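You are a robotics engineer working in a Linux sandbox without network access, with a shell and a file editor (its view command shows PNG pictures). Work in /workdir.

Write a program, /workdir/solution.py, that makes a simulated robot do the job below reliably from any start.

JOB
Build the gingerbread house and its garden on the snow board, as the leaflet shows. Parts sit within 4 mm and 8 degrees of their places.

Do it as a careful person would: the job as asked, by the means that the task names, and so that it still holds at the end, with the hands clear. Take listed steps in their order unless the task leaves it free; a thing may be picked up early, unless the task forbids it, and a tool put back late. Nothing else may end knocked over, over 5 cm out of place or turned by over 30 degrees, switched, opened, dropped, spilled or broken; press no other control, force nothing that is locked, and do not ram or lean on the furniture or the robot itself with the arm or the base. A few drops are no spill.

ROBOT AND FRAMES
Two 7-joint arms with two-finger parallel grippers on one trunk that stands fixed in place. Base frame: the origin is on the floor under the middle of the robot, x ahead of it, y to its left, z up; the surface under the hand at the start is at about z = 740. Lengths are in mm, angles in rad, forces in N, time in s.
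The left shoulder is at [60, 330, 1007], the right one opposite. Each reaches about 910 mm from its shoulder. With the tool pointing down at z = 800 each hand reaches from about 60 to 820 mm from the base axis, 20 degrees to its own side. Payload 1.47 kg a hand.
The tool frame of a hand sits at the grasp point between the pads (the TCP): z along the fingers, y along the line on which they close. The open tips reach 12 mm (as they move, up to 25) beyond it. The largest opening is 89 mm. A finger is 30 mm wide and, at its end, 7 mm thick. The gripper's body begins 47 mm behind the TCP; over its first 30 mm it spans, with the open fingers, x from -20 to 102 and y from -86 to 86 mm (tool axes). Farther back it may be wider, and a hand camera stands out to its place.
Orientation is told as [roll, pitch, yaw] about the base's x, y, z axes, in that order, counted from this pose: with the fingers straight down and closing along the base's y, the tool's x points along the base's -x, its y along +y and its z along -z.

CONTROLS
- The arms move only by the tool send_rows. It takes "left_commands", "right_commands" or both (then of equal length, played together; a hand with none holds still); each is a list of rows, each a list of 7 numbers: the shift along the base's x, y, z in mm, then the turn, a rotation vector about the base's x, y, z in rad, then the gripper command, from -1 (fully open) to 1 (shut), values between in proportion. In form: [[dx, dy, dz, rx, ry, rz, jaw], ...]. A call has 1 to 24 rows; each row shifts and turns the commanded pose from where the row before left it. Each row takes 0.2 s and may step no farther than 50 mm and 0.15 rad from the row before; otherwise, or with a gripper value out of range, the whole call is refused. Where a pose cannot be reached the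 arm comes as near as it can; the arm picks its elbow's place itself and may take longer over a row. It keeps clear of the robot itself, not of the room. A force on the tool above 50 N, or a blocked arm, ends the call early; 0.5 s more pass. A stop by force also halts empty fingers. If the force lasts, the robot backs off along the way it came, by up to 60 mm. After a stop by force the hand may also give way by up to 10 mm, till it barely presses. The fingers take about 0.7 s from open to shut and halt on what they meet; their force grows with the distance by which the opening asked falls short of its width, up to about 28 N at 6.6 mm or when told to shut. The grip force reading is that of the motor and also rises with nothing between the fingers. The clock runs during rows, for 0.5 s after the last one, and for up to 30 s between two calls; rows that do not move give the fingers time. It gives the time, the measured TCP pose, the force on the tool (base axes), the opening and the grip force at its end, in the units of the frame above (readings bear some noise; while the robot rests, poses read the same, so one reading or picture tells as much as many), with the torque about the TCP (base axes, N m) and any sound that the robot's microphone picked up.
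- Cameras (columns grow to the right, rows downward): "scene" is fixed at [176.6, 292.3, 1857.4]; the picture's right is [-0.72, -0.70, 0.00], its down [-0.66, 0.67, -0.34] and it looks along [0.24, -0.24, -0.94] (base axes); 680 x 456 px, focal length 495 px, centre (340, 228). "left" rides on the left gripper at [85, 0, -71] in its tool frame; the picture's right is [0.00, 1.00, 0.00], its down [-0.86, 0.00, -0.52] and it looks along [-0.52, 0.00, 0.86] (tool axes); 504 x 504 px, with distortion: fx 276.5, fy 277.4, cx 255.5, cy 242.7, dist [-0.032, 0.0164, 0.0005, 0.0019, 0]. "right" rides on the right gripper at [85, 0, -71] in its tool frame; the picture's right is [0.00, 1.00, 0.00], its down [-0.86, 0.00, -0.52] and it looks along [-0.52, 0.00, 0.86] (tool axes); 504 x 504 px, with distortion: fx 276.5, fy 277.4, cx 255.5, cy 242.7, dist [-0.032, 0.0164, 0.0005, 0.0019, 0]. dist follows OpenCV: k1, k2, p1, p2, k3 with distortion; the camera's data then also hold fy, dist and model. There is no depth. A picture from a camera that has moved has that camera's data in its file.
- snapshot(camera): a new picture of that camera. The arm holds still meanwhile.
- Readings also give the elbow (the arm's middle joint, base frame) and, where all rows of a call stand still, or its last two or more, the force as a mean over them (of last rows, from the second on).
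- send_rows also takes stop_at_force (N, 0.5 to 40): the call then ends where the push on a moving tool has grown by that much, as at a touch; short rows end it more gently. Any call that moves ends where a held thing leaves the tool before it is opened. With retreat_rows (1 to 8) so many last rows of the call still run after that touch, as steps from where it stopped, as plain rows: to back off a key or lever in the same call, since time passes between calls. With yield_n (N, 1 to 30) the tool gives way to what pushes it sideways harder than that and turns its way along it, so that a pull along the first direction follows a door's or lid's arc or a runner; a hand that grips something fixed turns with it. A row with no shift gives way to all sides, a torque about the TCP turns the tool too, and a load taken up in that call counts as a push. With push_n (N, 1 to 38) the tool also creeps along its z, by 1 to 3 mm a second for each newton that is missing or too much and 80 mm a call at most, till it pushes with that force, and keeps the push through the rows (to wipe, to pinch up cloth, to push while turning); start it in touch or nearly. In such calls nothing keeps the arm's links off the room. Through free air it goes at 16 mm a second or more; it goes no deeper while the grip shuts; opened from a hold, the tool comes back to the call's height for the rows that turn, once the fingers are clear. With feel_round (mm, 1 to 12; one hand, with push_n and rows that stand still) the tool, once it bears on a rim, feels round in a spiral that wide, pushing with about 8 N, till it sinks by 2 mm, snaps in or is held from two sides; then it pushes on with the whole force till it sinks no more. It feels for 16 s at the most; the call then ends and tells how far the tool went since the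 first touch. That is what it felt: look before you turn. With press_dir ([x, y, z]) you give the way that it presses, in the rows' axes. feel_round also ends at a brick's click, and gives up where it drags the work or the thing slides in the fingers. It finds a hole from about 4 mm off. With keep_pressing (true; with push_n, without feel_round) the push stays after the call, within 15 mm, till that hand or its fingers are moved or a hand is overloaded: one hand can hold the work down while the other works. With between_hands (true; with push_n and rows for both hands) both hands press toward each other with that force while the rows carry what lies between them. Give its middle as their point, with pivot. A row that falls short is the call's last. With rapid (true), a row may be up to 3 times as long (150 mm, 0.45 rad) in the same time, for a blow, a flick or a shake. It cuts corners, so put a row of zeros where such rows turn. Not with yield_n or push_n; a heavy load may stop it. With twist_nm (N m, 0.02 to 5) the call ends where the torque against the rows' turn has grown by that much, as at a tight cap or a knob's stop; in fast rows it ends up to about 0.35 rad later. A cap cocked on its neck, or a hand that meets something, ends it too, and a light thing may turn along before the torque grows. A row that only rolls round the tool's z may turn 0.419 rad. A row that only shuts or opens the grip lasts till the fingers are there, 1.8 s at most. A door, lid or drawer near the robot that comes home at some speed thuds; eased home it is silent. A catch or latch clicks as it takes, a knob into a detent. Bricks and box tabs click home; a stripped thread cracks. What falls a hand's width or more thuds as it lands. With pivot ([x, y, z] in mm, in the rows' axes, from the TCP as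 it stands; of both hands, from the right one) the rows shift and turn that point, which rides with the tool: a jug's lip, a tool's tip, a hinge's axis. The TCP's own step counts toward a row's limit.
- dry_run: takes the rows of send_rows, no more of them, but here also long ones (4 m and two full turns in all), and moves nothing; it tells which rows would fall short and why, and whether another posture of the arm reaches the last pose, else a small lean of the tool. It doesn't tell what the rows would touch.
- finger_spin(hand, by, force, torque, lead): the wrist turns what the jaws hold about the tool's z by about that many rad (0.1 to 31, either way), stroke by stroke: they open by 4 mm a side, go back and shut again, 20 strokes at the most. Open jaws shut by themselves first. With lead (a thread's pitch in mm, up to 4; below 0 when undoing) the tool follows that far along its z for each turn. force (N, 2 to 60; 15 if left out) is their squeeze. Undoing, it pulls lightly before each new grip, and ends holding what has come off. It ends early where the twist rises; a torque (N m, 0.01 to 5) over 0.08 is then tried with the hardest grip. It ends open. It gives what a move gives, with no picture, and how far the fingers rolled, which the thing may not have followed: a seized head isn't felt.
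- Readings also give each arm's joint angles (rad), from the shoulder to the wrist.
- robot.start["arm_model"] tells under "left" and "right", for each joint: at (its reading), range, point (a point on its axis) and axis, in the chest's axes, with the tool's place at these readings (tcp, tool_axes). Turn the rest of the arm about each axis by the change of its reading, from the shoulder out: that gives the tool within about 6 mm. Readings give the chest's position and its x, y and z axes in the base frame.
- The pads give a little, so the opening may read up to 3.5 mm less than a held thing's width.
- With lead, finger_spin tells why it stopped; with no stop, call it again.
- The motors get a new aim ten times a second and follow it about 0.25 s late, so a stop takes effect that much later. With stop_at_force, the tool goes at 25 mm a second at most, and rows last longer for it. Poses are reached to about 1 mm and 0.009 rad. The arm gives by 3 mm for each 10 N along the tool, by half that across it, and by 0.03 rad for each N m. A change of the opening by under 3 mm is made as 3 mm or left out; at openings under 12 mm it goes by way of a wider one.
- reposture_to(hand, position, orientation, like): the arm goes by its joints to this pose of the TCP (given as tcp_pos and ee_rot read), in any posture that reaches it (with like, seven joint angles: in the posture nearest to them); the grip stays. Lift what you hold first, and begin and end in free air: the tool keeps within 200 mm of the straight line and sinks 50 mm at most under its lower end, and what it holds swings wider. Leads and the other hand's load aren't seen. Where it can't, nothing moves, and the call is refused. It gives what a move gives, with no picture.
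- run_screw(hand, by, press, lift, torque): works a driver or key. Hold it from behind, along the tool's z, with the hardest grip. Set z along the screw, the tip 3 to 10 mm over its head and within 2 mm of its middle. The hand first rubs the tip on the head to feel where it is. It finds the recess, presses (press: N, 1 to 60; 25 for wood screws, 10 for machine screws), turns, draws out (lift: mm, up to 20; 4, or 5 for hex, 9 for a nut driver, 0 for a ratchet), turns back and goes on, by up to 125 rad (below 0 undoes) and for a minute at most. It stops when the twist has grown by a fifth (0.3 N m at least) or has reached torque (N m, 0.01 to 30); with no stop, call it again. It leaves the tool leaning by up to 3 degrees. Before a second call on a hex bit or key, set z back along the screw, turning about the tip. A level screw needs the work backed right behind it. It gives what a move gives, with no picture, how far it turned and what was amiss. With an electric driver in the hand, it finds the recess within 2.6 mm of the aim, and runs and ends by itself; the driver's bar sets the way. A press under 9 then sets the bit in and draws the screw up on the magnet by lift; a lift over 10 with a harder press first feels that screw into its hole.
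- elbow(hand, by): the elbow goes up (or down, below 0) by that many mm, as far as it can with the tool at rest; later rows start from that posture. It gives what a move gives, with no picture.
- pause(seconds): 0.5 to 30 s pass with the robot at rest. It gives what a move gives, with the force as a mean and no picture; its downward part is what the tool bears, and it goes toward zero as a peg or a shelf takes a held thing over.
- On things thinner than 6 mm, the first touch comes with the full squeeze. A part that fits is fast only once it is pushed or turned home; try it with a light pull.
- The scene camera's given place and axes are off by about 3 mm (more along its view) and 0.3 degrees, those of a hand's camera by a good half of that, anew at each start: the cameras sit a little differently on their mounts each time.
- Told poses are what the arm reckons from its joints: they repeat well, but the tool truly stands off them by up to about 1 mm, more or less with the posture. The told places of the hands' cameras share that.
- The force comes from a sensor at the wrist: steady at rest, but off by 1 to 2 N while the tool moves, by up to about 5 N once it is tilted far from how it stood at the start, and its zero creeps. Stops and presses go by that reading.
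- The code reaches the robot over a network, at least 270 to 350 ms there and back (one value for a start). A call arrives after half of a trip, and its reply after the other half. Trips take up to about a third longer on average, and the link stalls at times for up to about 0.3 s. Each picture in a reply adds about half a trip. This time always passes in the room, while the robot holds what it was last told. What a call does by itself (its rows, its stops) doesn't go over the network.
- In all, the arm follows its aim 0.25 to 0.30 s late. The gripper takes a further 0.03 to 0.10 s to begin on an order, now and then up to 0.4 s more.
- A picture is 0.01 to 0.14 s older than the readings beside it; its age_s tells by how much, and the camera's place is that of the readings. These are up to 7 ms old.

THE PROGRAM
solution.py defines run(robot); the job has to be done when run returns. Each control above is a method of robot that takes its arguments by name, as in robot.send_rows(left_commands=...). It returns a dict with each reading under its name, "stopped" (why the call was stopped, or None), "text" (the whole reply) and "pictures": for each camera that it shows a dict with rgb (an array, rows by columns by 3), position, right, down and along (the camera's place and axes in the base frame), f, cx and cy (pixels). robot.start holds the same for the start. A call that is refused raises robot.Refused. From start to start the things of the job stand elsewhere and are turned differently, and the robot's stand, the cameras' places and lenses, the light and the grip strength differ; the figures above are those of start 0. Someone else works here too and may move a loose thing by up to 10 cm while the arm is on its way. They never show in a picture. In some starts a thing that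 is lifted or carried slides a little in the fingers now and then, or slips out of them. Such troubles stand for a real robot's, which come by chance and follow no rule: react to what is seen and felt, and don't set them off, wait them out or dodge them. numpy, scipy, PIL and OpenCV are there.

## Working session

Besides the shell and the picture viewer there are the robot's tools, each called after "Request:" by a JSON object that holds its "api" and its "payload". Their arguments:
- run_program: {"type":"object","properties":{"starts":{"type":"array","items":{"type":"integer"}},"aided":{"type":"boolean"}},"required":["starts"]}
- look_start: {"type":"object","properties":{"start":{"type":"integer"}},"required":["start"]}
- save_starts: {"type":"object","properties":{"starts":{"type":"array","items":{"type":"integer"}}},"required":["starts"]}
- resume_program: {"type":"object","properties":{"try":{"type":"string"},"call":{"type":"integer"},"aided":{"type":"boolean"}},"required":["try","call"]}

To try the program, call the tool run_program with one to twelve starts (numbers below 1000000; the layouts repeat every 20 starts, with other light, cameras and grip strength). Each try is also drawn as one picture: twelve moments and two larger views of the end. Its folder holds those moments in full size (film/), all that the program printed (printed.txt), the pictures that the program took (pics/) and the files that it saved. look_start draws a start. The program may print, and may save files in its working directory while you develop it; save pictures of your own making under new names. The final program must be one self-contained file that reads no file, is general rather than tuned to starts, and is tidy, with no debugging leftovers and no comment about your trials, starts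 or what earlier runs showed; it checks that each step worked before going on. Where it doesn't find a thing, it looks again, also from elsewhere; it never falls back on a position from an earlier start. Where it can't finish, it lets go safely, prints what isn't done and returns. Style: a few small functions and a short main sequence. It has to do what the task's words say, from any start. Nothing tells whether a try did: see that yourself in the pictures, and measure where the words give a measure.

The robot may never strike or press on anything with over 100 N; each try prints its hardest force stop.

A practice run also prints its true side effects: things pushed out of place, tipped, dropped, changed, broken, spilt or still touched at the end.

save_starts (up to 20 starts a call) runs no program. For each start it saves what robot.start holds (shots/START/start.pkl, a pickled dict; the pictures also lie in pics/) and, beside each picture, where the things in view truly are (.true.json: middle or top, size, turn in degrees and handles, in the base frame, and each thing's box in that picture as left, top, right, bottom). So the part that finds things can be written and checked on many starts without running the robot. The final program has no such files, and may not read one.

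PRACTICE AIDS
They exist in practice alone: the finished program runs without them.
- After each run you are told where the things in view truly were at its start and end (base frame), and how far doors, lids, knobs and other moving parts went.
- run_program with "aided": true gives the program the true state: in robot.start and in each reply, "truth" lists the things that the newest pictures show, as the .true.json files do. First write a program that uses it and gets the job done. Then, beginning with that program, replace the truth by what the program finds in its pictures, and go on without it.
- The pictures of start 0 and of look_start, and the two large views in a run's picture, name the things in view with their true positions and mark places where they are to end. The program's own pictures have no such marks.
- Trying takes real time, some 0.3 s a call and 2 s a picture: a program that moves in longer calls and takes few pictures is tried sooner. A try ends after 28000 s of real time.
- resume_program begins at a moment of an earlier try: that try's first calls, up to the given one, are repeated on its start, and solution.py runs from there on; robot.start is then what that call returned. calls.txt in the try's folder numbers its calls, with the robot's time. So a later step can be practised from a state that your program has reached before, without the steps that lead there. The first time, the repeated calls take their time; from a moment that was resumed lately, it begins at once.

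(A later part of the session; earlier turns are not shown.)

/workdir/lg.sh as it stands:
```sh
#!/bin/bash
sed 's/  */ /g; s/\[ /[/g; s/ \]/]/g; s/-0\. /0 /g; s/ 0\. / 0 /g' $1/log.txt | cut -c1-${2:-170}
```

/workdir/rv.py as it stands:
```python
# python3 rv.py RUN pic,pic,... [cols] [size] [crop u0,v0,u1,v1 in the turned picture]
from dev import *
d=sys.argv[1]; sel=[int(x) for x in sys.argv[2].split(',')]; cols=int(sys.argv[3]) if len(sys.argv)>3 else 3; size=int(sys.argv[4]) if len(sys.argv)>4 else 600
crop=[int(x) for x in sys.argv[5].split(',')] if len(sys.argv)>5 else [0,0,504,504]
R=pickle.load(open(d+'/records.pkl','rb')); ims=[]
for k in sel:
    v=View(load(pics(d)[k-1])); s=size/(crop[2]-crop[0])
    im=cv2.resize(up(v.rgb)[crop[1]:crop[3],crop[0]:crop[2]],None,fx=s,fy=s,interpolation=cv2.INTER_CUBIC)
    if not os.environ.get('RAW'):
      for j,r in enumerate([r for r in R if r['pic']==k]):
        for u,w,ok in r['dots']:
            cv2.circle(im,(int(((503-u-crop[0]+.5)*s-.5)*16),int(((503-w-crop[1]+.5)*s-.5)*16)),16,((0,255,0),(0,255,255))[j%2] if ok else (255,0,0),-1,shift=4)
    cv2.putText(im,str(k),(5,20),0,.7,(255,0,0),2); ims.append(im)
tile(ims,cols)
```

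```bash
cd /workdir && ./lg.sh runs/018_start100 150 | grep -v " find " | tail -n +331 | cut -c1-140 | grep -v "dip" | head -60; echo; ./lg.sh runs/018_start101 150 | grep -v " find " | awk '/== door/,/== candy/' 
```

```text
[1565.0 c752 p76] fit yellow lollipop d [-2.3 -0.2 0 0.1 -1.6 0.] share 0.47 n 105 true: [-1.4 -0.2 -0.3] yaw 79 tilt 4/0
[1605.2 c771 p77] fit snow board d [-0.3 -0.2 0.2 0 0.1 0.1] share 0.82 n 244 
[1605.2 c771 p77] gauge [0.3 -8.5 -1.6] F [0.9 0.2 -0.7] true: [-1.1 -0.2 0.1] yaw 79 tilt 10/0
[1605.2 c771 p77] fit yellow lollipop d [-3.4 -0.3 -0.1 0.2 -2.5 0.] share 0.53 n 101 true: [-1.1 -0.2 -1.5] yaw 79 tilt 10/0
[1637.3 c786 p77] FAIL transfer it does not go in 6.6 21.6
[1655.2 c794 p77] FAIL it does not go in true: [-37. 61.4 -12.4] yaw -24 tilt 10/78
[1660.4 c796 p77] == yellow lollipop
[1660.4 c796 p77] plan yellow lollipop: right cost 1.23 grip [-17.4 0 11.1 0 -30. 0.] goal [27. -80. 32. 0 0. 60.]
[1682.0 c801 p78] fit yellow lollipop d [-0.8 0.3 -3.4 -4.2 0 0.9] share 0.86 n 106 true: [4.3 0.1 -4.5] yaw -90 tilt 78/78
[1691.5 c806 p78] grip 0.8 width 22.1 force 4.7
[1704.4 c812 p79] fit snow board d [0.5 2.7 -0.4 0 -0.1 0.1] share 0.99 n 312 
[1704.4 c812 p79] hand yellow lollipop pinch 3.7 width 22.1 true: [4.2 0.1 -1.9] yaw 79 tilt 1/0
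[1714.2 c817 p80] fit snow board d [0.1 -1. 0.2 0 0.1 -0.1] share 0.94 n 249 
[1714.2 c817 p80] gauge [-0.1 -6.6 1.2] F [0.6 0.5 -0.6] true: [4.2 -0.2 -1.6] yaw 79 tilt 1/0
[1714.2 c817 p80] fit yellow lollipop d [0.1 0.1 0 0. 0.5 -0.] share 0.68 n 82 true: [4.2 -0.2 -0.3] yaw 79 tilt 1/0
[1754.5 c836 p81] fit snow board d [-0.3 -0.8 0 0 0.1 0.1] share 0.90 n 250 
[1754.5 c836 p81] gauge [-0.5 -6.7 -1.9] F [0.9 0.2 -0.7] true: [4.3 -0.7 1.5] yaw 80 tilt 1/0
[1754.5 c836 p81] fit yellow lollipop d [-1.8 -0.3 0 0.1 -1. 0.] share 0.52 n 88 true: [4.3 -0.7 -0.3] yaw 80 tilt 1/0
[1790.1 c851 p81] push [-1.1 2.4 -1.1 0 0 -0.1] F [0.6 0.2 0.]
[1796.4 c856 p82] fit snow board d [0.4 1.7 -0.3 0 -0.1 -0.] share 0.98 n 304 
[1796.4 c856 p82] fit yellow lollipop d [0.2 1.5 2.6 -0.5 0.1 0.2] share 0.73 n 66 true: [2.9 0.8 -0.1] yaw 80 tilt 4/0
[1804.9 c860 p83] END [('snow board', [415.0, 99.0, 750.0], -92.0, 0), ('gable wall', [395.0, 100.0, 815.0], 88.0, 0), ('gable wall', [484.0

[278.9 c149 p18] == door
[278.9 c149 p18] plan door: right cost 1.76 grip [0 17.5 46.6 0 -25. -90.] goal [0. -35. -12. 0 0. 180.]
[296.0 c157 p19] fit garden rack d [-3. -1. -0.2 0.1 0.1 0.3] share 0.77 n 407 
[296.0 c157 p19] fit door d [0.1 -0.1 -0.2 0 0. 0.] share 0.96 n 75 true: [0.8 0.1 0.5] yaw 0 tilt 0/0
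[304.6 c162 p19] grip 0.8 width 31.6 force 11.1
[307.1 c164 p19] grip 1.5 width 31.6 force 14.0
[320.8 c170 p20] fit snow board d [3.5 -0.9 0.9 0 -0.2 -0.1] share 0.99 n 876 
[320.8 c170 p20] hand door pinch 13.6 width 31.6 true: [-0.1 1. 1.4] yaw -0 tilt 11/11
[330.9 c175 p21] fit snow board d [0.2 -0.2 0.2 0 0 0.] share 0.97 n 674 
[330.9 c175 p21] gauge [-0.5 -7. -1.9] F [-1.5 -0.7 2.1] true: [0.4 1.1 1.5] yaw -0 tilt 10/11
[330.9 c175 p21] fit door d [0.1 2.1 -0.1 -1.2 0.1 0.2] share 0.45 n 56 true: [0. 1.1 -0.3] yaw -0 tilt 10/11
[335.5 c177 p21] dip [0. 0.] at [0.3 0.2 -0.7] F [-1.5 -0.7 2.5]
[339.5 c179 p21] dip [0. -1.] at [0.1 -0.8 -0.8] F [0.5 -0.3 0.3]
[343.6 c181 p21] dip [0. 1.5] at [-1. 2.6 -1.8] F [-1.2 -0.9 2.5]
[347.5 c183 p21] dip [0. 1.5] at [0.1 1.5 -1.3] F [-0.3 -0.7 0.]
[350.7 c185 p21] dip [0. -2.] at [-0.3 -2.2 1.4] F [-0.4 0.1 -0.8]
[354.3 c187 p21] dip [-0.5 0.5] at [-0.7 0.9 0.4] F [0. 0 -0.6]
[358.3 c189 p21] dip [0. -1.] at [-0.7 0.1 -0.1] F [-0.6 -0.3 1.5]
[367.0 c194 p22] fit snow board d [0. 0.1 0.1 0 0 0.] share 0.97 n 669 
[367.0 c194 p22] gauge [-0.5 -7.5 -0.1] F [-0.7 -0.2 1.1] true: [0. 1.9 -0.3] yaw 1 tilt 14/11
[367.0 c194 p22] fit door d [0 0.1 0 0.1 -0.1 -0.] share 0.33 n 61 true: [0. 1.9 -0.4] yaw 1 tilt 14/11
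[371.7 c196 p22] dip [0. 0.] at [0.1 0.7 -0.1] F [-0.3 0 -0.2]
[375.6 c198 p22] dip [0. -1.] at [0.1 0.9 -0.9] F [-0.3 -0.7 2.1]
[379.6 c200 p22] dip [0. -1.] at [-0.4 -1.6 -1.4] F [-0.4 -0.1 -0.4]
[383.7 c202 p22] dip [0. -0.5] at [0.1 1. -1.] F [-0.2 0.1 -0.3]
[387.9 c204 p22] dip [0. -0.5] at [0.4 0.2 -1.7] F [-0.7 -0.8 1.9]
[392.2 c206 p22] dip [0. -0.5] at [0.6 0.7 -1.9] F [-0.5 0.1 -0.7]
[396.6 c208 p22] dip [0. -1.] at [-0.9 -0.7 -2.4] F [-0.3 -0.1 0.]
[406.2 c213 p23] fit snow board d [0.1 0.1 0 0 0. -0.] share 0.97 n 655 
[406.2 c213 p23] gauge [0.1 -7.2 -2.9] F [-1. -0.5 1.2] true: [-0.1 2.4 1.7] yaw 1 tilt 25/10
[406.2 c213 p23] fit door d [0.1 0.6 0 -0.5 0.1 0.1] share 0.13 n 61 true: [-0.6 2.4 -1.2] yaw 1 tilt 25/10
[410.9 c215 p23] dip [0. 0.] at [0. 0.6 -0.4] F [-0.8 0.2 0.2]
[414.9 c217 p23] dip [0. -1.] at [0.5 -0.1 -0.5] F [-0.8 -0.1 0.5]
[418.9 c219 p23] dip [0. -1.5] at [0. -1.3 -1.1] F [-0.2 -0.3 0.3]
[422.4 c221 p23] dip [0. 2.] at [0.1 1.4 0.5] F [-2.1 -0.4 -1.]
[426.8 c223 p23] dip [0. -2.5] at [-0.4 -1.9 -1.1] F [-1. -0.6 2.1]
[430.2 c225 p23] dip [0. 2.5] at [0.1 2.3 0.6] F [-2.3 0 -0.8]
[434.7 c227 p23] dip [0. -3.] at [0. -2.7 -1.2] F [-0.2 0 0.9]
[444.1 c232 p24] fit snow board d [-0.2 0 0. 0 0 0.] share 0.96 n 653 
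[444.1 c232 p24] gauge [0.6 -8.3 -1.8] F [-0.1 0.1 -0.8] true: [-0.9 2.5 -0.4] yaw -0 tilt 30/11
[444.1 c232 p24] fit door d [0. 0.1 0 0.4 0 -0.1] share 0.14 n 65 true: [-1.2 2.5 -2.2] yaw -0 tilt 30/11
[448.4 c234 p24] dip [0. 0.] at [-0.2 0.2 1.] F [-1.7 -0.2 -1.]
[452.5 c236 p24] dip [0. -1.] at [-0.2 -1.3 -0.6] F [-1.6 -0.3 0.8]
[456.0 c238 p24] dip [0. 1.5] at [-0.3 2.1 0.1] F [-2.9 -0.4 -0.4]
[459.3 c240 p24] dip [0. 1.] at [-0.4 0.3 2.] F [-1. -0.1 -0.3]
[463.4 c242 p24] dip [0. -2.5] at [-0.2 -2.3 -0.5] F [-0.7 -0.3 0.6]
[466.9 c244 p24] dip [0. 1.5] at [-0.2 0.9 0.4] F [-1.8 0 -1.1]
[471.1 c246 p24] dip [0.5 -1.] at [0.6 -0.6 -1.1] F [-0.7 0 0.4]
[473.1 c247 p24] FAIL transfer it does not go in 13.6 32.1
[485.0 c252 p25] fit garden rack d [0.1 0.2 -0.1 0.1 0.1 -0.1] share 0.72 n 414 
[485.0 c252 p25] hand door pinch 13.9 width 32.1 true: [-2.1 2.4 -1.4] yaw -2 tilt 30/10
[494.8 c257 p26] fit garden rack d [0.1 0.4 0.3 0 0 -0.1] share 0.71 n 223 
[494.8 c257 p26] gauge [-0.2 -8.4 -0.9] F [-0.5 0.6 1.1] true: [-1.2 1.7 -1.1] yaw -2 tilt 30/10
[494.8 c257 p26] fit door d [0. 0.2 0 -0.3 0.1 0.] share 0.06 n 47 true: [-1.3 1.7 -2.] yaw -2 tilt 30/10
[499.5 c259 p26] dip [0. 0.] at [-0.6 0.7 -0.1] F [-0.1 0.2 1.6]
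[503.6 c261 p26] dip [0. -1.] at [0.1 -0.7 -0.] F [-0.2 0.1 1.4]
[507.3 c263 p26] dip [0. -2.] at [-0.1 -1.9 0.3] F [-0.1 0.1 1.5]
[511.1 c265 p26] dip [0. 2.] at [-0.3 2.1 0.1] F [-0.7 0.4 1.7]
[515.0 c267 p26] dip [0.5 0.] at [0.3 0 -0.] F [-0.7 0.5 1.6]
[518.9 c269 p26] dip [0. -3.] at [-0.2 -2.9 0.3] F [-0.5 0.1 1.3]
[522.8 c271 p26] dip [0.5 1.5] at [0.3 1.6 -0.1] F [-0.3 0.2 1.6]
[531.8 c276 p27] fit garden rack d [0.1 0 0 0. 0 0.] share 0.77 n 221 
[531.8 c276 p27] gauge [0.1 -7. 0.2] F [-0.4 0.2 1.2] true: [-1.8 1.4 -2.1] yaw -2 tilt 31/10
[531.8 c276 p27] fit door d [0.1 0 -0.1 -0.5 0.2 0.1] share 0.09 n 44 true: [-1.7 1.4 -1.9] yaw -2 tilt 31/10
[536.4 c278 p27] dip [0. 0.] at [0.1 0.7 -0.] F [-0.7 0.5 1.4]
[540.1 c280 p27] dip [0. -1.] at [-0.3 -0.5 -0.] F [-0.4 0.2 1.6]
[543.9 c282 p27] dip [0. -2.] at [0 -1.9 -0.4] F [-0.3 0.1 1.2]
[547.8 c284 p27] dip [0. 2.] at [-0.5 2.6 -0.2] F [-0.3 0.1 1.7]
[551.6 c286 p27] dip [0. 1.5] at [-0.1 1.3 -0.2] F [-0.5 0.1 1.6]
[555.4 c288 p27] dip [0.5 -0.5] at [0.4 -0.1 -0.1] F [-0.5 0 1.4]
[559.3 c290 p27] dip [0. -3.] at [-0.4 -2.6 -0.2] F [-0.6 0.2 1.3]
[568.0 c295 p28] fit garden rack d [-0.1 0 0.3 0 0 -0.] share 0.76 n 222 
[568.0 c295 p28] gauge [-0.1 -8. -0.5] F [-0.3 -0.1 0.9] true: [-1.4 2.4 -1.8] yaw -2 tilt 31/10
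[568.0 c295 p28] fit door d [0. 0.1 0 -0.5 0.1 0.1] share 0.10 n 49 true: [-1.5 2.4 -2.3] yaw -2 tilt 31/10
[572.9 c297 p28] dip [0. 0.] at [0. 0.6 -0.] F [-0.7 0.4 1.5]
[576.8 c299 p28] dip [0. -1.] at [-0.3 -0.6 0.1] F [-0.9 0 1.7]
[580.8 c301 p28] dip [0. 2.] at [0. 2.3 -0.] F [-0.9 0 1.3]
[584.8 c303 p28] dip [0. -2.] at [-0.7 -1.6 0.1] F [-0.8 0.2 2.1]
[588.5 c305 p28] dip [0. 1.] at [-0.3 1.4 -0.1] F [-1. 0.6 1.3]
[592.6 c307 p28] dip [0. -3.] at [0.1 -3.4 0.1] F [-0.6 0.3 1.2]
[596.4 c309 p28] dip [0. 0.] at [-0.7 0.5 -0.] F [-0.7 0.3 1.5]
[605.1 c314 p29] fit garden rack d [0 0.1 0 0 0 0.] share 0.73 n 221 
[605.1 c314 p29] gauge [-0.1 -7.6 0.1] F [-0.7 0.4 0.9] true: [-1.5 2. -2.4] yaw -2 tilt 31/10
[605.1 c314 p29] fit door d [0.1 0.2 -0.1 -0.6 0.2 0.1] share 0.11 n 47 true: [-1.5 2. -2.2] yaw -2 tilt 31/10
[609.9 c316 p29] dip [0. 0.] at [-0.3 0.2 -0.2] F [-0.8 0.4 1.6]
[614.0 c318 p29] dip [0. -1.] at [-0.1 -0.9 -0.1] F [-0.7 0.3 1.6]
[617.9 c320 p29] dip [0. 1.5] at [-0.3 1.5 -0.2] F [-0.8 0.3 1.5]
[621.8 c322 p29] dip [0. -2.] at [0.2 -2. -0.2] F [-0.9 0.2 1.2]
[625.8 c324 p29] dip [0. 2.5] at [-0.2 2.7 -0.] F [-0.7 0.5 1.8]
[629.8 c326 p29] dip [0.5 0.5] at [-0.2 0.2 -0.] F [-1. 0.2 2.1]
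[633.6 c328 p29] dip [0. -3.] at [0.1 -3.2 -0.2] F [-0.5 0.3 1.8]
[635.5 c329 p29] FAIL it does not go in true: [-4.1 -2.5 -16.6] yaw -2 tilt 31/10
[642.5 c332 p29] == door
[673.9 c347 p31] FAIL no grip reaches both its place and its goal true: [258.8 18. -225.2] yaw 89 tilt 90/90
[673.9 c347 p31] == roof panel
[673.9 c347 p31] plan roof panel: right cost 0.43 grip [0. 4.5 33.8 0 0. 180.] goal [33.6 23. 88.9 45. 0 90.]
[687.2 c354 p32] fit roof panel d [0.8 0.2 0.3 0 0.1 0.] share 0.92 n 303 true: [0.4 -0.3 -0.4] yaw 0 tilt 0/0
[695.8 c359 p32] grip 0.8 width 17.6 force 3.2
[706.6 c365 p33] fit snow board d [-1.8 1.3 1. 0 0.2 0.1] share 1.00 n 567 
[706.6 c365 p33] hand roof panel pinch 2.1 width 17.6 true: [-0.3 -0.3 -1.] yaw -0 tilt 45/45
[706.6 c365 p33] hold roof panel d [-0.5 0.1 -0.7 0.2 0 0.1] share 0.92
[712.2 c369 p34] fit snow board d [0.2 -0.1 0.1 0 0 0.] share 0.95 n 524 
[712.2 c369 p34] hold roof panel d [-0.2 0 0. 0.1 -0.1 -0.2] share 0.96
[717.6 c371 p34] touch [0. 0.] at [0.7 0.3 -0.8] F [0.5 -1.2 -1.2] true: [0.1 -1.9 12.] yaw -0 tilt 45/45
[721.0 c372 p34] push [1.2 0.2 7.2 0.2 -0.1 -0.] F [0.4 -1.3 -0.4]
[722.6 c373 p34] push [2. -0.4 6.7 0.2 -0.1 -0.] F [0.5 -1.4 -0.4]
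[726.0 c376 p35] fit snow board d [0.4 0.1 -0.2 0 0.1 -0.] share 0.92 n 525 
[726.0 c376 p35] hold roof panel d [-1. -0.2 1.2 -0.5 7.8 -0.] share 0.95
[731.4 c378 p35] touch [0.5 -0.5] at [0 0 -0.3] F [0.2 -2. -0.7] true: [1.6 -1.1 12.8] yaw 6 tilt 46/45
[733.5 c379 p35] push [-0.1 -0.1 9.4 0 0.3 -0.1] F [0.2 -1.2 -0.1]
[735.4 c380 p35] push [1.3 -0.6 9.3 -0.1 0.2 -0.1] F [0.2 -1.4 -0.3]
[738.5 c383 p36] fit snow board d [0.1 0 0.1 0 0.1 -0.1] share 1.00 n 554 
[738.5 c383 p36] hold roof panel d [-1.4 0 -1.7 -0.1 7.5 -0.8] share 0.96
[743.9 c385 p36] touch [-1. 1.5] at [-0.5 1.2 0.4] F [0.1 -0.8 -1.6] true: [1.5 -2.3 9.1] yaw 5 tilt 46/45
[745.5 c386 p36] push [-0.1 1.8 11.2 -0.3 0.3 0.1] F [0. -1. -1.2]
[747.2 c387 p36] push [0.8 1.8 10.5 -0.3 0.3 0.1] F [0. -0.8 -1.5]
[750.4 c390 p37] fit snow board d [-0.1 -0.1 0.1 -0.1 0 -0.] share 1.00 n 158 
[750.4 c390 p37] hold roof panel d [-1.1 0.2 -2. 0.4 5.3 -0.7] share 0.98
[755.8 c392 p37] touch [-1.5 -2.] at [-2. -1.7 0.3] F [0. -0.7 -1.1] true: [3.1 2.1 10.5] yaw 3 tilt 45/45
[757.8 c393 p37] push [-1.3 -1.3 11. 0.1 -0.3 0.1] F [0. -0.8 -0.1]
[759.2 c394 p37] push [-1.2 -1.2 10.2 0.1 -0.2 0.1] F [-0.1 -0.2 -0.9]
[762.4 c397 p38] fit snow board d [0.1 0 0.1 0 0 0.1] share 1.00 n 131 
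[762.4 c397 p38] hold roof panel d [-0.9 0 -0.5 -0.1 5.7 0.2] share 0.93
[767.7 c399 p38] touch [2.5 1.] at [3.2 0.6 0.6] F [-0.2 -0.6 -0.8] true: [-4.4 -3.6 10.7] yaw 4 tilt 45/45
[769.2 c400 p38] push [3.7 0.8 11.5 0.1 -0.3 0.4] F [-0.2 -0.1 -1.6]
[773.1 c401 p38] push [4.2 0.6 6.9 0.1 -0.2 0.4] F [-0.5 0.1 -1.6]
[774.8 c402 p38] push [4.9 0.1 6.4 0.2 -0.3 0.4] F [-0.3 -0.2 -1.4]
[778.1 c405 p39] fit snow board d [-0.3 0 0.1 0 0 -0.] share 0.98 n 109 
[778.1 c405 p39] hold roof panel d [1.8 -0.1 0.9 -0.1 -7.6 -0.4] share 0.97
[783.7 c407 p39] touch [2. -2.5] at [3.1 -2.5 0.4] F [-0.1 -1.6 -1.1] true: [1.9 0.8 12.2] yaw -6 tilt 45/45
[785.0 c408 p39] push [2.9 -2.2 11.4 0.1 0 -0.1] F [-0.1 -0.8 -1.1]
[788.5 c409 p39] push [3.3 -2.3 5.9 0.1 0 -0.1] F [-0.1 -0.6 -1.6]
[790.2 c410 p39] push [4.1 -2. 5.5 0.1 -0.1 -0.] F [0.1 -0.5 -1.7]
[793.5 c413 p40] fit snow board d [0.2 0.1 -0.2 0 0 -0.] share 0.94 n 125 
[793.5 c413 p40] hold roof panel d [1.4 -0.2 1.5 -0.1 -7.3 -1.3] share 0.99
[799.1 c415 p40] touch [-3. 0.5] at [-2.6 0.2 -0.4] F [0.2 -1.6 -1.1] true: [6.3 -3.7 13.6] yaw -7 tilt 45/45
[799.9 c416 p40] push [-3.4 1.2 11.1 0 0 -0.1] F [0.1 -1. -0.8]
[803.0 c419 p41] fit snow board d [0.1 0.2 0.2 0 0 0.] share 1.00 n 211 
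[803.0 c419 p41] hold roof panel d [0.4 0.6 1.2 1.6 0.1 -0.2] share 0.91
[808.6 c421 p41] touch [0.5 3.5] at [0.8 2.8 -0.5] F [0.5 -1.7 -0.4] true: [-4.3 -3. 13.] yaw -0 tilt 46/45
[809.9 c422 p41] push [0.6 2.8 10.6 -0.3 0.1 -0.1] F [0.2 -0.6 -1.6]
[813.1 c425 p42] fit snow board d [0 -0.2 -0.2 0 0 0.] share 1.00 n 178 
[813.1 c425 p42] hold roof panel d [-1. -0.4 -1.2 -1. 4.7 -1.4] share 0.96
[818.8 c427 p42] touch [-0.5 -3.5] at [-0.4 -3.8 0.3] F [0.3 -1.1 -0.4] true: [0.2 5.1 11.2] yaw 2 tilt 44/45
[820.3 c428 p42] push [-0.3 -3.9 12.2 0 -0.2 -0.1] F [0.3 -0.8 -0.5]
[822.1 c429 p42] FAIL transfer it does not go in 2.5 17.6
[840.1 c437 p42] FAIL it does not go in true: [297.1 -169.3 122.5] yaw 83 tilt 44/0
[845.0 c439 p42] == roof panel
[845.0 c439 p42] plan roof panel: right cost 0.51 grip [0. 4.5 33.8 0 0. 0.] goal [33.6 23. 88.9 45. 0 90.]
[857.7 c445 p43] fit roof panel d [1. -0.9 -0.3 0 0.1 0.2] share 0.88 n 308 true: [0.5 0.1 -1.3] yaw 1 tilt 0/0
[866.4 c450 p43] grip 0.8 width 17.6 force 3.2
[877.1 c456 p44] fit snow board d [3.5 -1.6 0.3 -0.1 0 0.1] share 0.73 n 516 
[877.1 c456 p44] hand roof panel pinch 2.7 width 17.6 true: [-1.6 -0.9 -7.5] yaw 1 tilt 46/45
[877.1 c456 p44] hold roof panel d [-1.6 -0.2 -6.2 -0.5 0.1 0.3] share 0.89
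[882.7 c460 p45] fit snow board d [-1.8 0.6 -1. 0.1 -0.2 0.] share 0.82 n 454 
[882.7 c460 p45] hold roof panel d [0.1 -0.2 0.1 -0.4 0 0.] share 0.97
[888.1 c462 p45] touch [0. 0.] at [0.1 -0.8 -0.4] F [0.7 -1.2 -1.3] true: [-1.1 -1. 14.1] yaw 1 tilt 46/45
[891.6 c463 p45] push [0.5 -0.8 6.4 0 0.1 0.1] F [0.9 -0.8 -0.4]
[893.4 c464 p45] push [1.1 -1. 6.2 0 0. 0.1] F [0.9 -1.1 -0.9]
[896.7 c467 p46] fit snow board d [-0.3 -0.2 0 0 -0.1 -0.1] share 0.93 n 439 
[896.7 c467 p46] hold roof panel d [-2.4 -0.3 0.9 -0.4 8. 1.2] share 0.95
[902.3 c469 p46] touch [0.5 -0.5] at [1.1 -0.1 -1.6] F [0.3 -0.9 -1.2] true: [-0.5 -2.8 13.5] yaw 7 tilt 46/45
[905.7 c470 p46] push [2. -1. 5. 0.1 -0.3 -0.2] F [0.4 -1.3 -1.]
[907.4 c471 p46] push [3.4 -0.8 4.6 0.1 -0.3 -0.2] F [0.6 -0.6 -0.8]
[913.4 c476 p47] fit snow board d [-0.7 0.5 0 0.1 0 -0.2] share 1.00 n 286 
[913.4 c476 p47] fit roof panel d [0.8 -1. -0.7 -0.2 -0.9 -0.7] share 0.62 n 158 true: [2.8 -2.1 4.6] yaw 4 tilt 46/45
[913.4 c476 p47] == roof panel
[913.4 c476 p47] plan roof panel: left cost 0.67 grip [0. 4.5 33.8 0 0. 0.] goal [-33.6 23. 88.9 45. 0 -90.]
[926.9 c483 p48] fit roof panel d [-1.2 -3.1 0.1 -0.1 0.1 -0.] share 0.92 n 305 true: [-1.5 -0.1 -0.1] yaw -0 tilt 0/0
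[935.5 c488 p48] grip 0.8 width 17.6 force 2.1
[938.1 c490 p48] grip 1.5 width 17.6 force 5.0
[946.6 c495 p49] fit snow board d [-2.1 0.3 -1.9 0 0 0.2] share 1.00 n 646 
[946.6 c495 p49] hand roof panel pinch 4.4 width 17.2 true: [-0.2 -0.6 0.5] yaw 0 tilt 45/45
[946.6 c495 p49] hold roof panel d [0.2 -4.2 0.4 0.1 -0.2 -0.1] share 0.71
[952.2 c499 p50] fit snow board d [0.3 0 -0.1 0 0.1 -0.] share 0.98 n 498 
[952.2 c499 p50] hold roof panel d [0 0.7 -0.7 2.1 0.1 0.2] share 0.95
[957.6 c501 p50] touch [0. 0.] at [-0.1 -0.7 -1.3] F [0.3 -0.1 -0.4] true: [-0.6 4.4 13.5] yaw -0 tilt 45/45
[959.3 c502 p50] push [-0.5 -0.9 9.2 0.2 0.1 0.] F [0. 0.4 0.2]
[961.0 c503 p50] push [-0.5 -0.9 8.9 0.3 0.1 0.] F [-0.2 0.4 1.]
[964.3 c506 p51] fit snow board d [-0.6 0.1 0.1 0 0. 0.] share 0.96 n 541 
[964.3 c506 p51] hold roof panel d [1. 0.1 0.9 0.2 -6.3 0.2] share 0.98
[969.8 c508 p51] touch [0.5 -0.5] at [0.3 0 0.7] F [0.2 -0.3 0.1] true: [-1. 2.5 11.] yaw -4 tilt 44/45
[971.5 c509 p51] push [0.7 0 12.3 0 -0.1 -0.2] F [0.2 -0.4 0.]
[974.6 c512 p52] fit snow board d [0.2 0 -0.1 0 -0.1 0.1] share 1.00 n 596 
[974.6 c512 p52] hold roof panel d [0.2 -0.2 -0.2 -0.5 -2.6 0.3] share 0.99
[980.0 c514 p52] touch [-1. 1.5] at [-1.2 2. -1.5] F [-0.1 1.2 -0.7] true: [1.4 1.2 12.8] yaw -2 tilt 43/45
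[985.0 c515 p52] push [0 0.9 2. 0.1 -0.2 0.1] F [-0.2 0.4 0.]
[986.6 c516 p52] push [0.1 0.8 1.8 0.2 -0.2 0.2] F [-0.1 0.5 0.5]
[992.4 c521 p53] fit snow board d [-0.3 0 -0.1 0 0 -0.] share 0.95 n 370 
[992.4 c521 p53] fit roof panel d [-0.1 -2. 0.6 0.1 -0.1 0.3] share 0.79 n 189 true: [-0.1 0.7 0.4] yaw -0 tilt 45/45
[992.4 c521 p53] == candy stick
```

```bash
cd /workdir && python3 rv.py runs/018_start100 62,63,64,68,74,75 3 600 152,152,352,352
```

```text
(no output)
```

View /workdir/tmp/a.png

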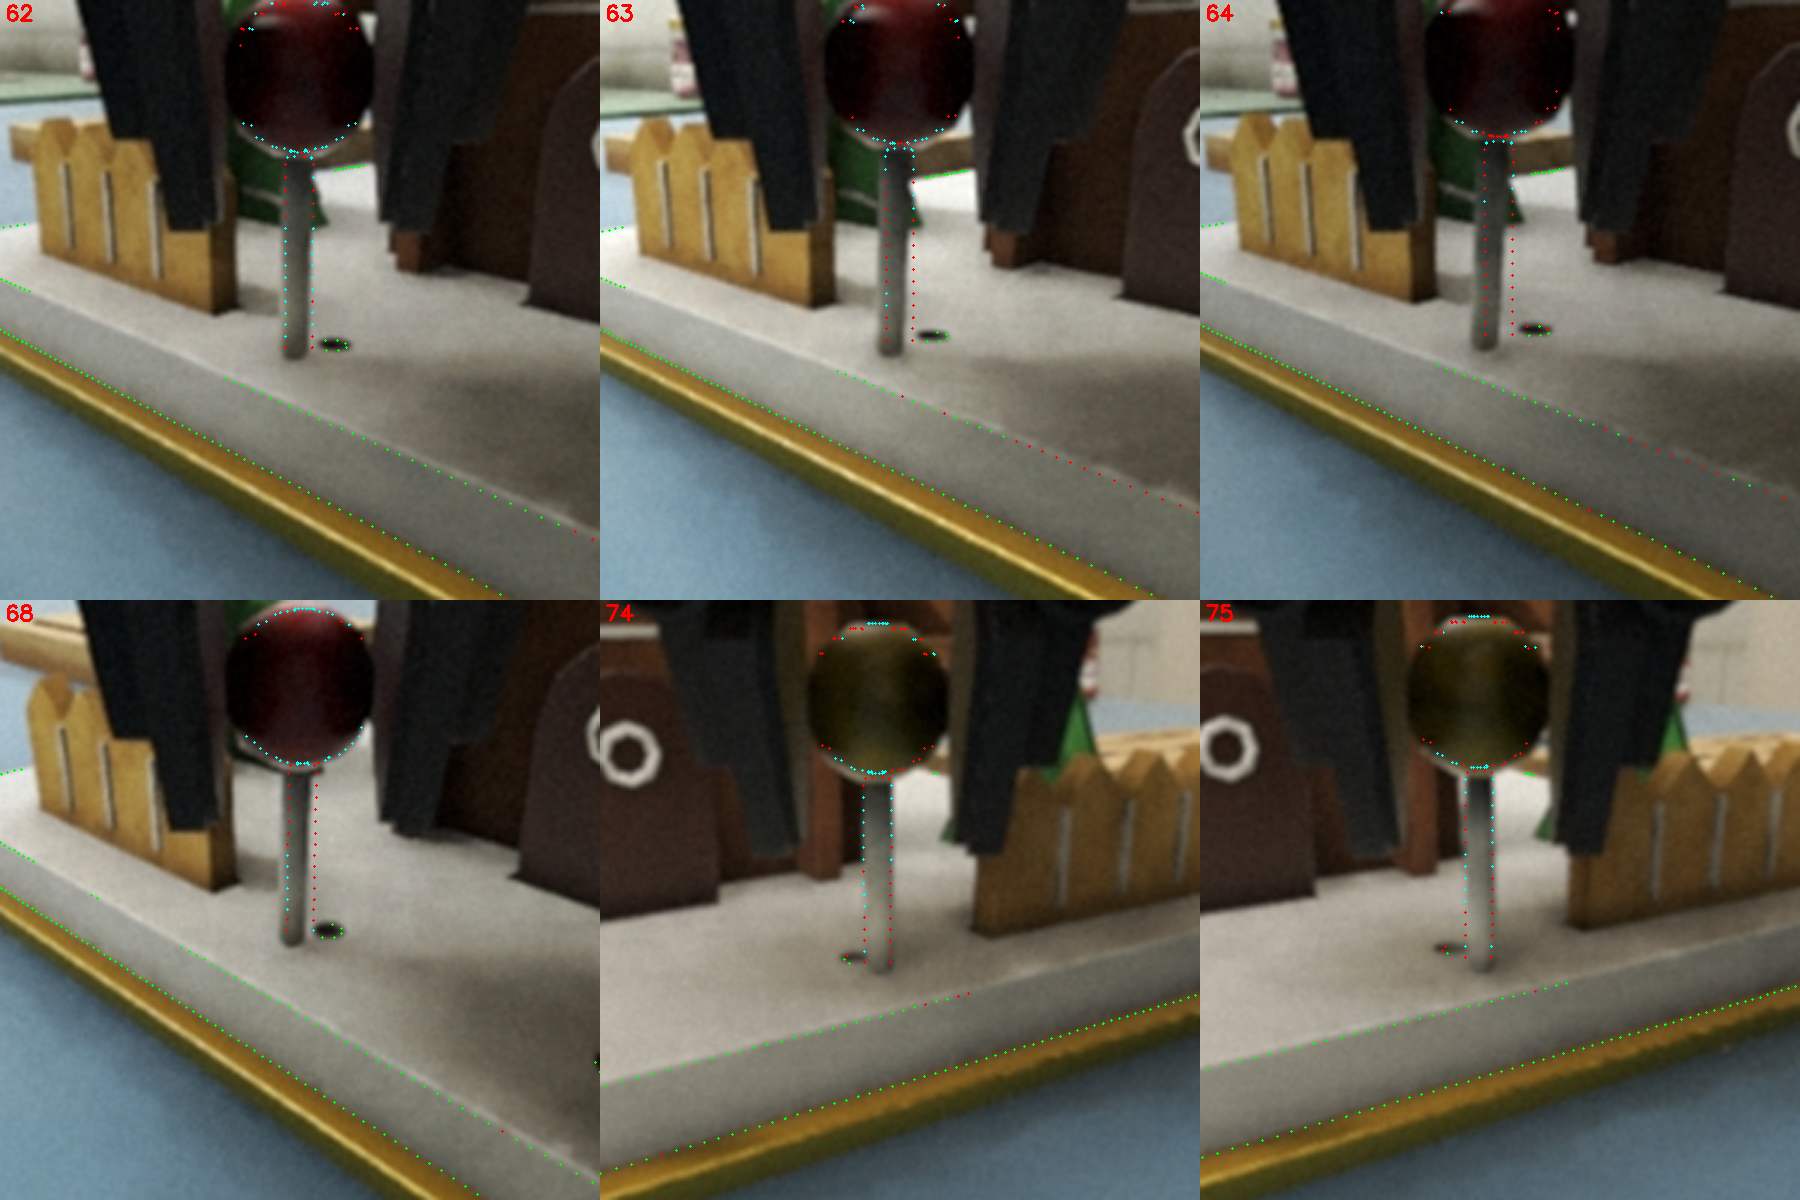

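```bash
cd /workdir && python3 rv.py runs/018_start101 20,21,22,23,34,35 3 600 52,52,452,452; ./lg.sh runs/018_start101 150 | grep -v " find " | awk '/== back gable/,/== door/' | grep -v "fit snow\|rack\|plan\|grip"
```

```text
[32.1 c16 p2] == back gable
[48.5 c21 p3] fit back gable d [0.1 -0.1 0.1 -0.1 -0.1 0.2] share 0.78 n 314 true: [1.6 -0.2 0.4] yaw -0 tilt 0/0
[65.6 c31 p4] hand back gable pinch 13.2 width 6.9 true: [1.4 0.3 -0.6] yaw -0 tilt 3/3
[75.0 c36 p5] gauge [-0.1 -6.4 1.] F [0.2 -0.2 -0.1] true: [1.4 0.3 0.2] yaw -0 tilt 3/3
[79.5 c38 p5] dip [0. 0.] at [0.3 -0.3 -0.2] F [0.2 -0.4 -0.1]
[83.6 c40 p5] dip [0. 1.] at [0 1.8 -0.5] F [-0.1 0.5 0.9]
[87.6 c42 p5] dip [0. 0.5] at [0.6 0.6 -0.9] F [0.6 -0.4 -0.7]
[92.4 c44 p5] dip [0. -1.5] at [-0.4 -2.7 -5.] F [0.4 -0.2 -0.5]
[95.0 c45 p5] slide [2.7 -2.3 -5.7] F [0.6 0.1 -0.4]
[97.0 c46 p5] upright [0.1 -2.6 6. -0.5 -0.1 -0.1] F [0.4 -0.2 -1.]
[99.1 c47 p5] push [0 -2.4 -0.5 -0.5 -0.1 -0.1] F [0.3 0.2 0.6]
[104.9 c52 p6] fit back gable d [0.7 -0.3 1.1 0 -0.3 0.2] share 0.91 n 289 true: [0.9 -1.6 1.1] yaw -0 tilt 0/0
[104.9 c52 p6] == front gable
[112.9 c57 p7] fit front gable d [0.4 0.2 0 0.1 0.1 0.2] share 0.78 n 285 true: [1.1 -0.8 0.7] yaw -0 tilt 0/0
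[129.4 c67 p8] hand front gable pinch 25.5 width 6.0 true: [1.7 0.3 1.5] yaw 0 tilt 3/3
[139.5 c72 p9] gauge [1. -8. -0.8] F [0.1 -0.1 -0.4] true: [1. -0.1 1.6] yaw -0 tilt 2/3
[144.3 c74 p9] dip [0. 0.] at [-0.3 0 -0.] F [0. 0 0.4]
[148.9 c76 p9] dip [0. -1.5] at [0.1 -1.8 -4.9] F [0.1 -0.1 -0.8]
[151.4 c77 p9] slide [3.4 -1.2 -5.4] F [-0.1 0.5 -0.9]
[153.4 c78 p9] upright [0 -1.6 6.8 -0.4 0.1 0.] F [0. 0.8 -1.]
[155.4 c79 p9] push [0.3 -1.8 0.1 -0.4 0 0.] F [-0.3 0 0.8]
[161.2 c84 p10] fit front gable d [1.6 0.4 1. 0.3 1.9 0.] share 0.90 n 288 true: [1.4 -1.4 1.6] yaw -0 tilt 0/0
[161.2 c84 p10] == right wall
[169.9 c89 p11] fit right wall d [0.1 0 0 -0.1 0 0.1] share 0.52 n 207 true: [2.2 -0.4 0.2] yaw -0 tilt 0/0
[191.8 c102 p12] hand right wall pinch 27.3 width 6.0 true: [2.1 -0.4 0.1] yaw -0 tilt 1/1
[202.7 c108 p13] touch [0. 0.] at [-0.1 -0.2 -1.4] F [-0.2 -0.5 -0.1] true: [2.1 -0.4 12.3] yaw -0 tilt 0/0
[210.8 c110 p13] push [-1.1 -1.1 11.7 0.1 0.1 0.] F [-1.1 -1.4 0.1]
[212.9 c111 p13] push [-1.6 -1.1 1.8 0.1 0.2 0.1] F [-0.8 -1.8 0.5]
[214.1 c112 p13] push [-1.5 -1.2 1.7 0 0.1 0.] F [-0.6 -1.2 0.4]
[219.9 c117 p14] fit right wall d [0.5 1.6 -0.1 0.3 1.3 -0.1] share 0.97 n 103 true: [-0.2 -1.7 2.1] yaw -0 tilt 0/0
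[219.9 c117 p14] == left wall
[231.6 c123 p15] fit left wall d [0.2 0 0 0 0. -0.3] share 0.50 n 201 true: [1.6 -1.3 0.5] yaw -0 tilt 0/0
[253.1 c136 p16] hand left wall pinch 26.8 width 6.4 true: [1.6 0.1 0.4] yaw 0 tilt 1/0
[263.5 c142 p17] touch [0. 0.] at [0.5 -0.7 -1.] F [-0.1 -0.6 -0.2] true: [1.1 0.9 13.8] yaw -0 tilt 1/1
[273.1 c144 p17] push [-0.5 -1. 0.3 0.2 -0.2 0.2] F [-0.6 -1.1 0.8]
[278.9 c149 p18] fit left wall d [1.2 1.6 0.3 -0.1 1. -0.5] share 0.91 n 102 true: [0.1 -1.4 2.] yaw -0 tilt 0/0
[278.9 c149 p18] == door
```

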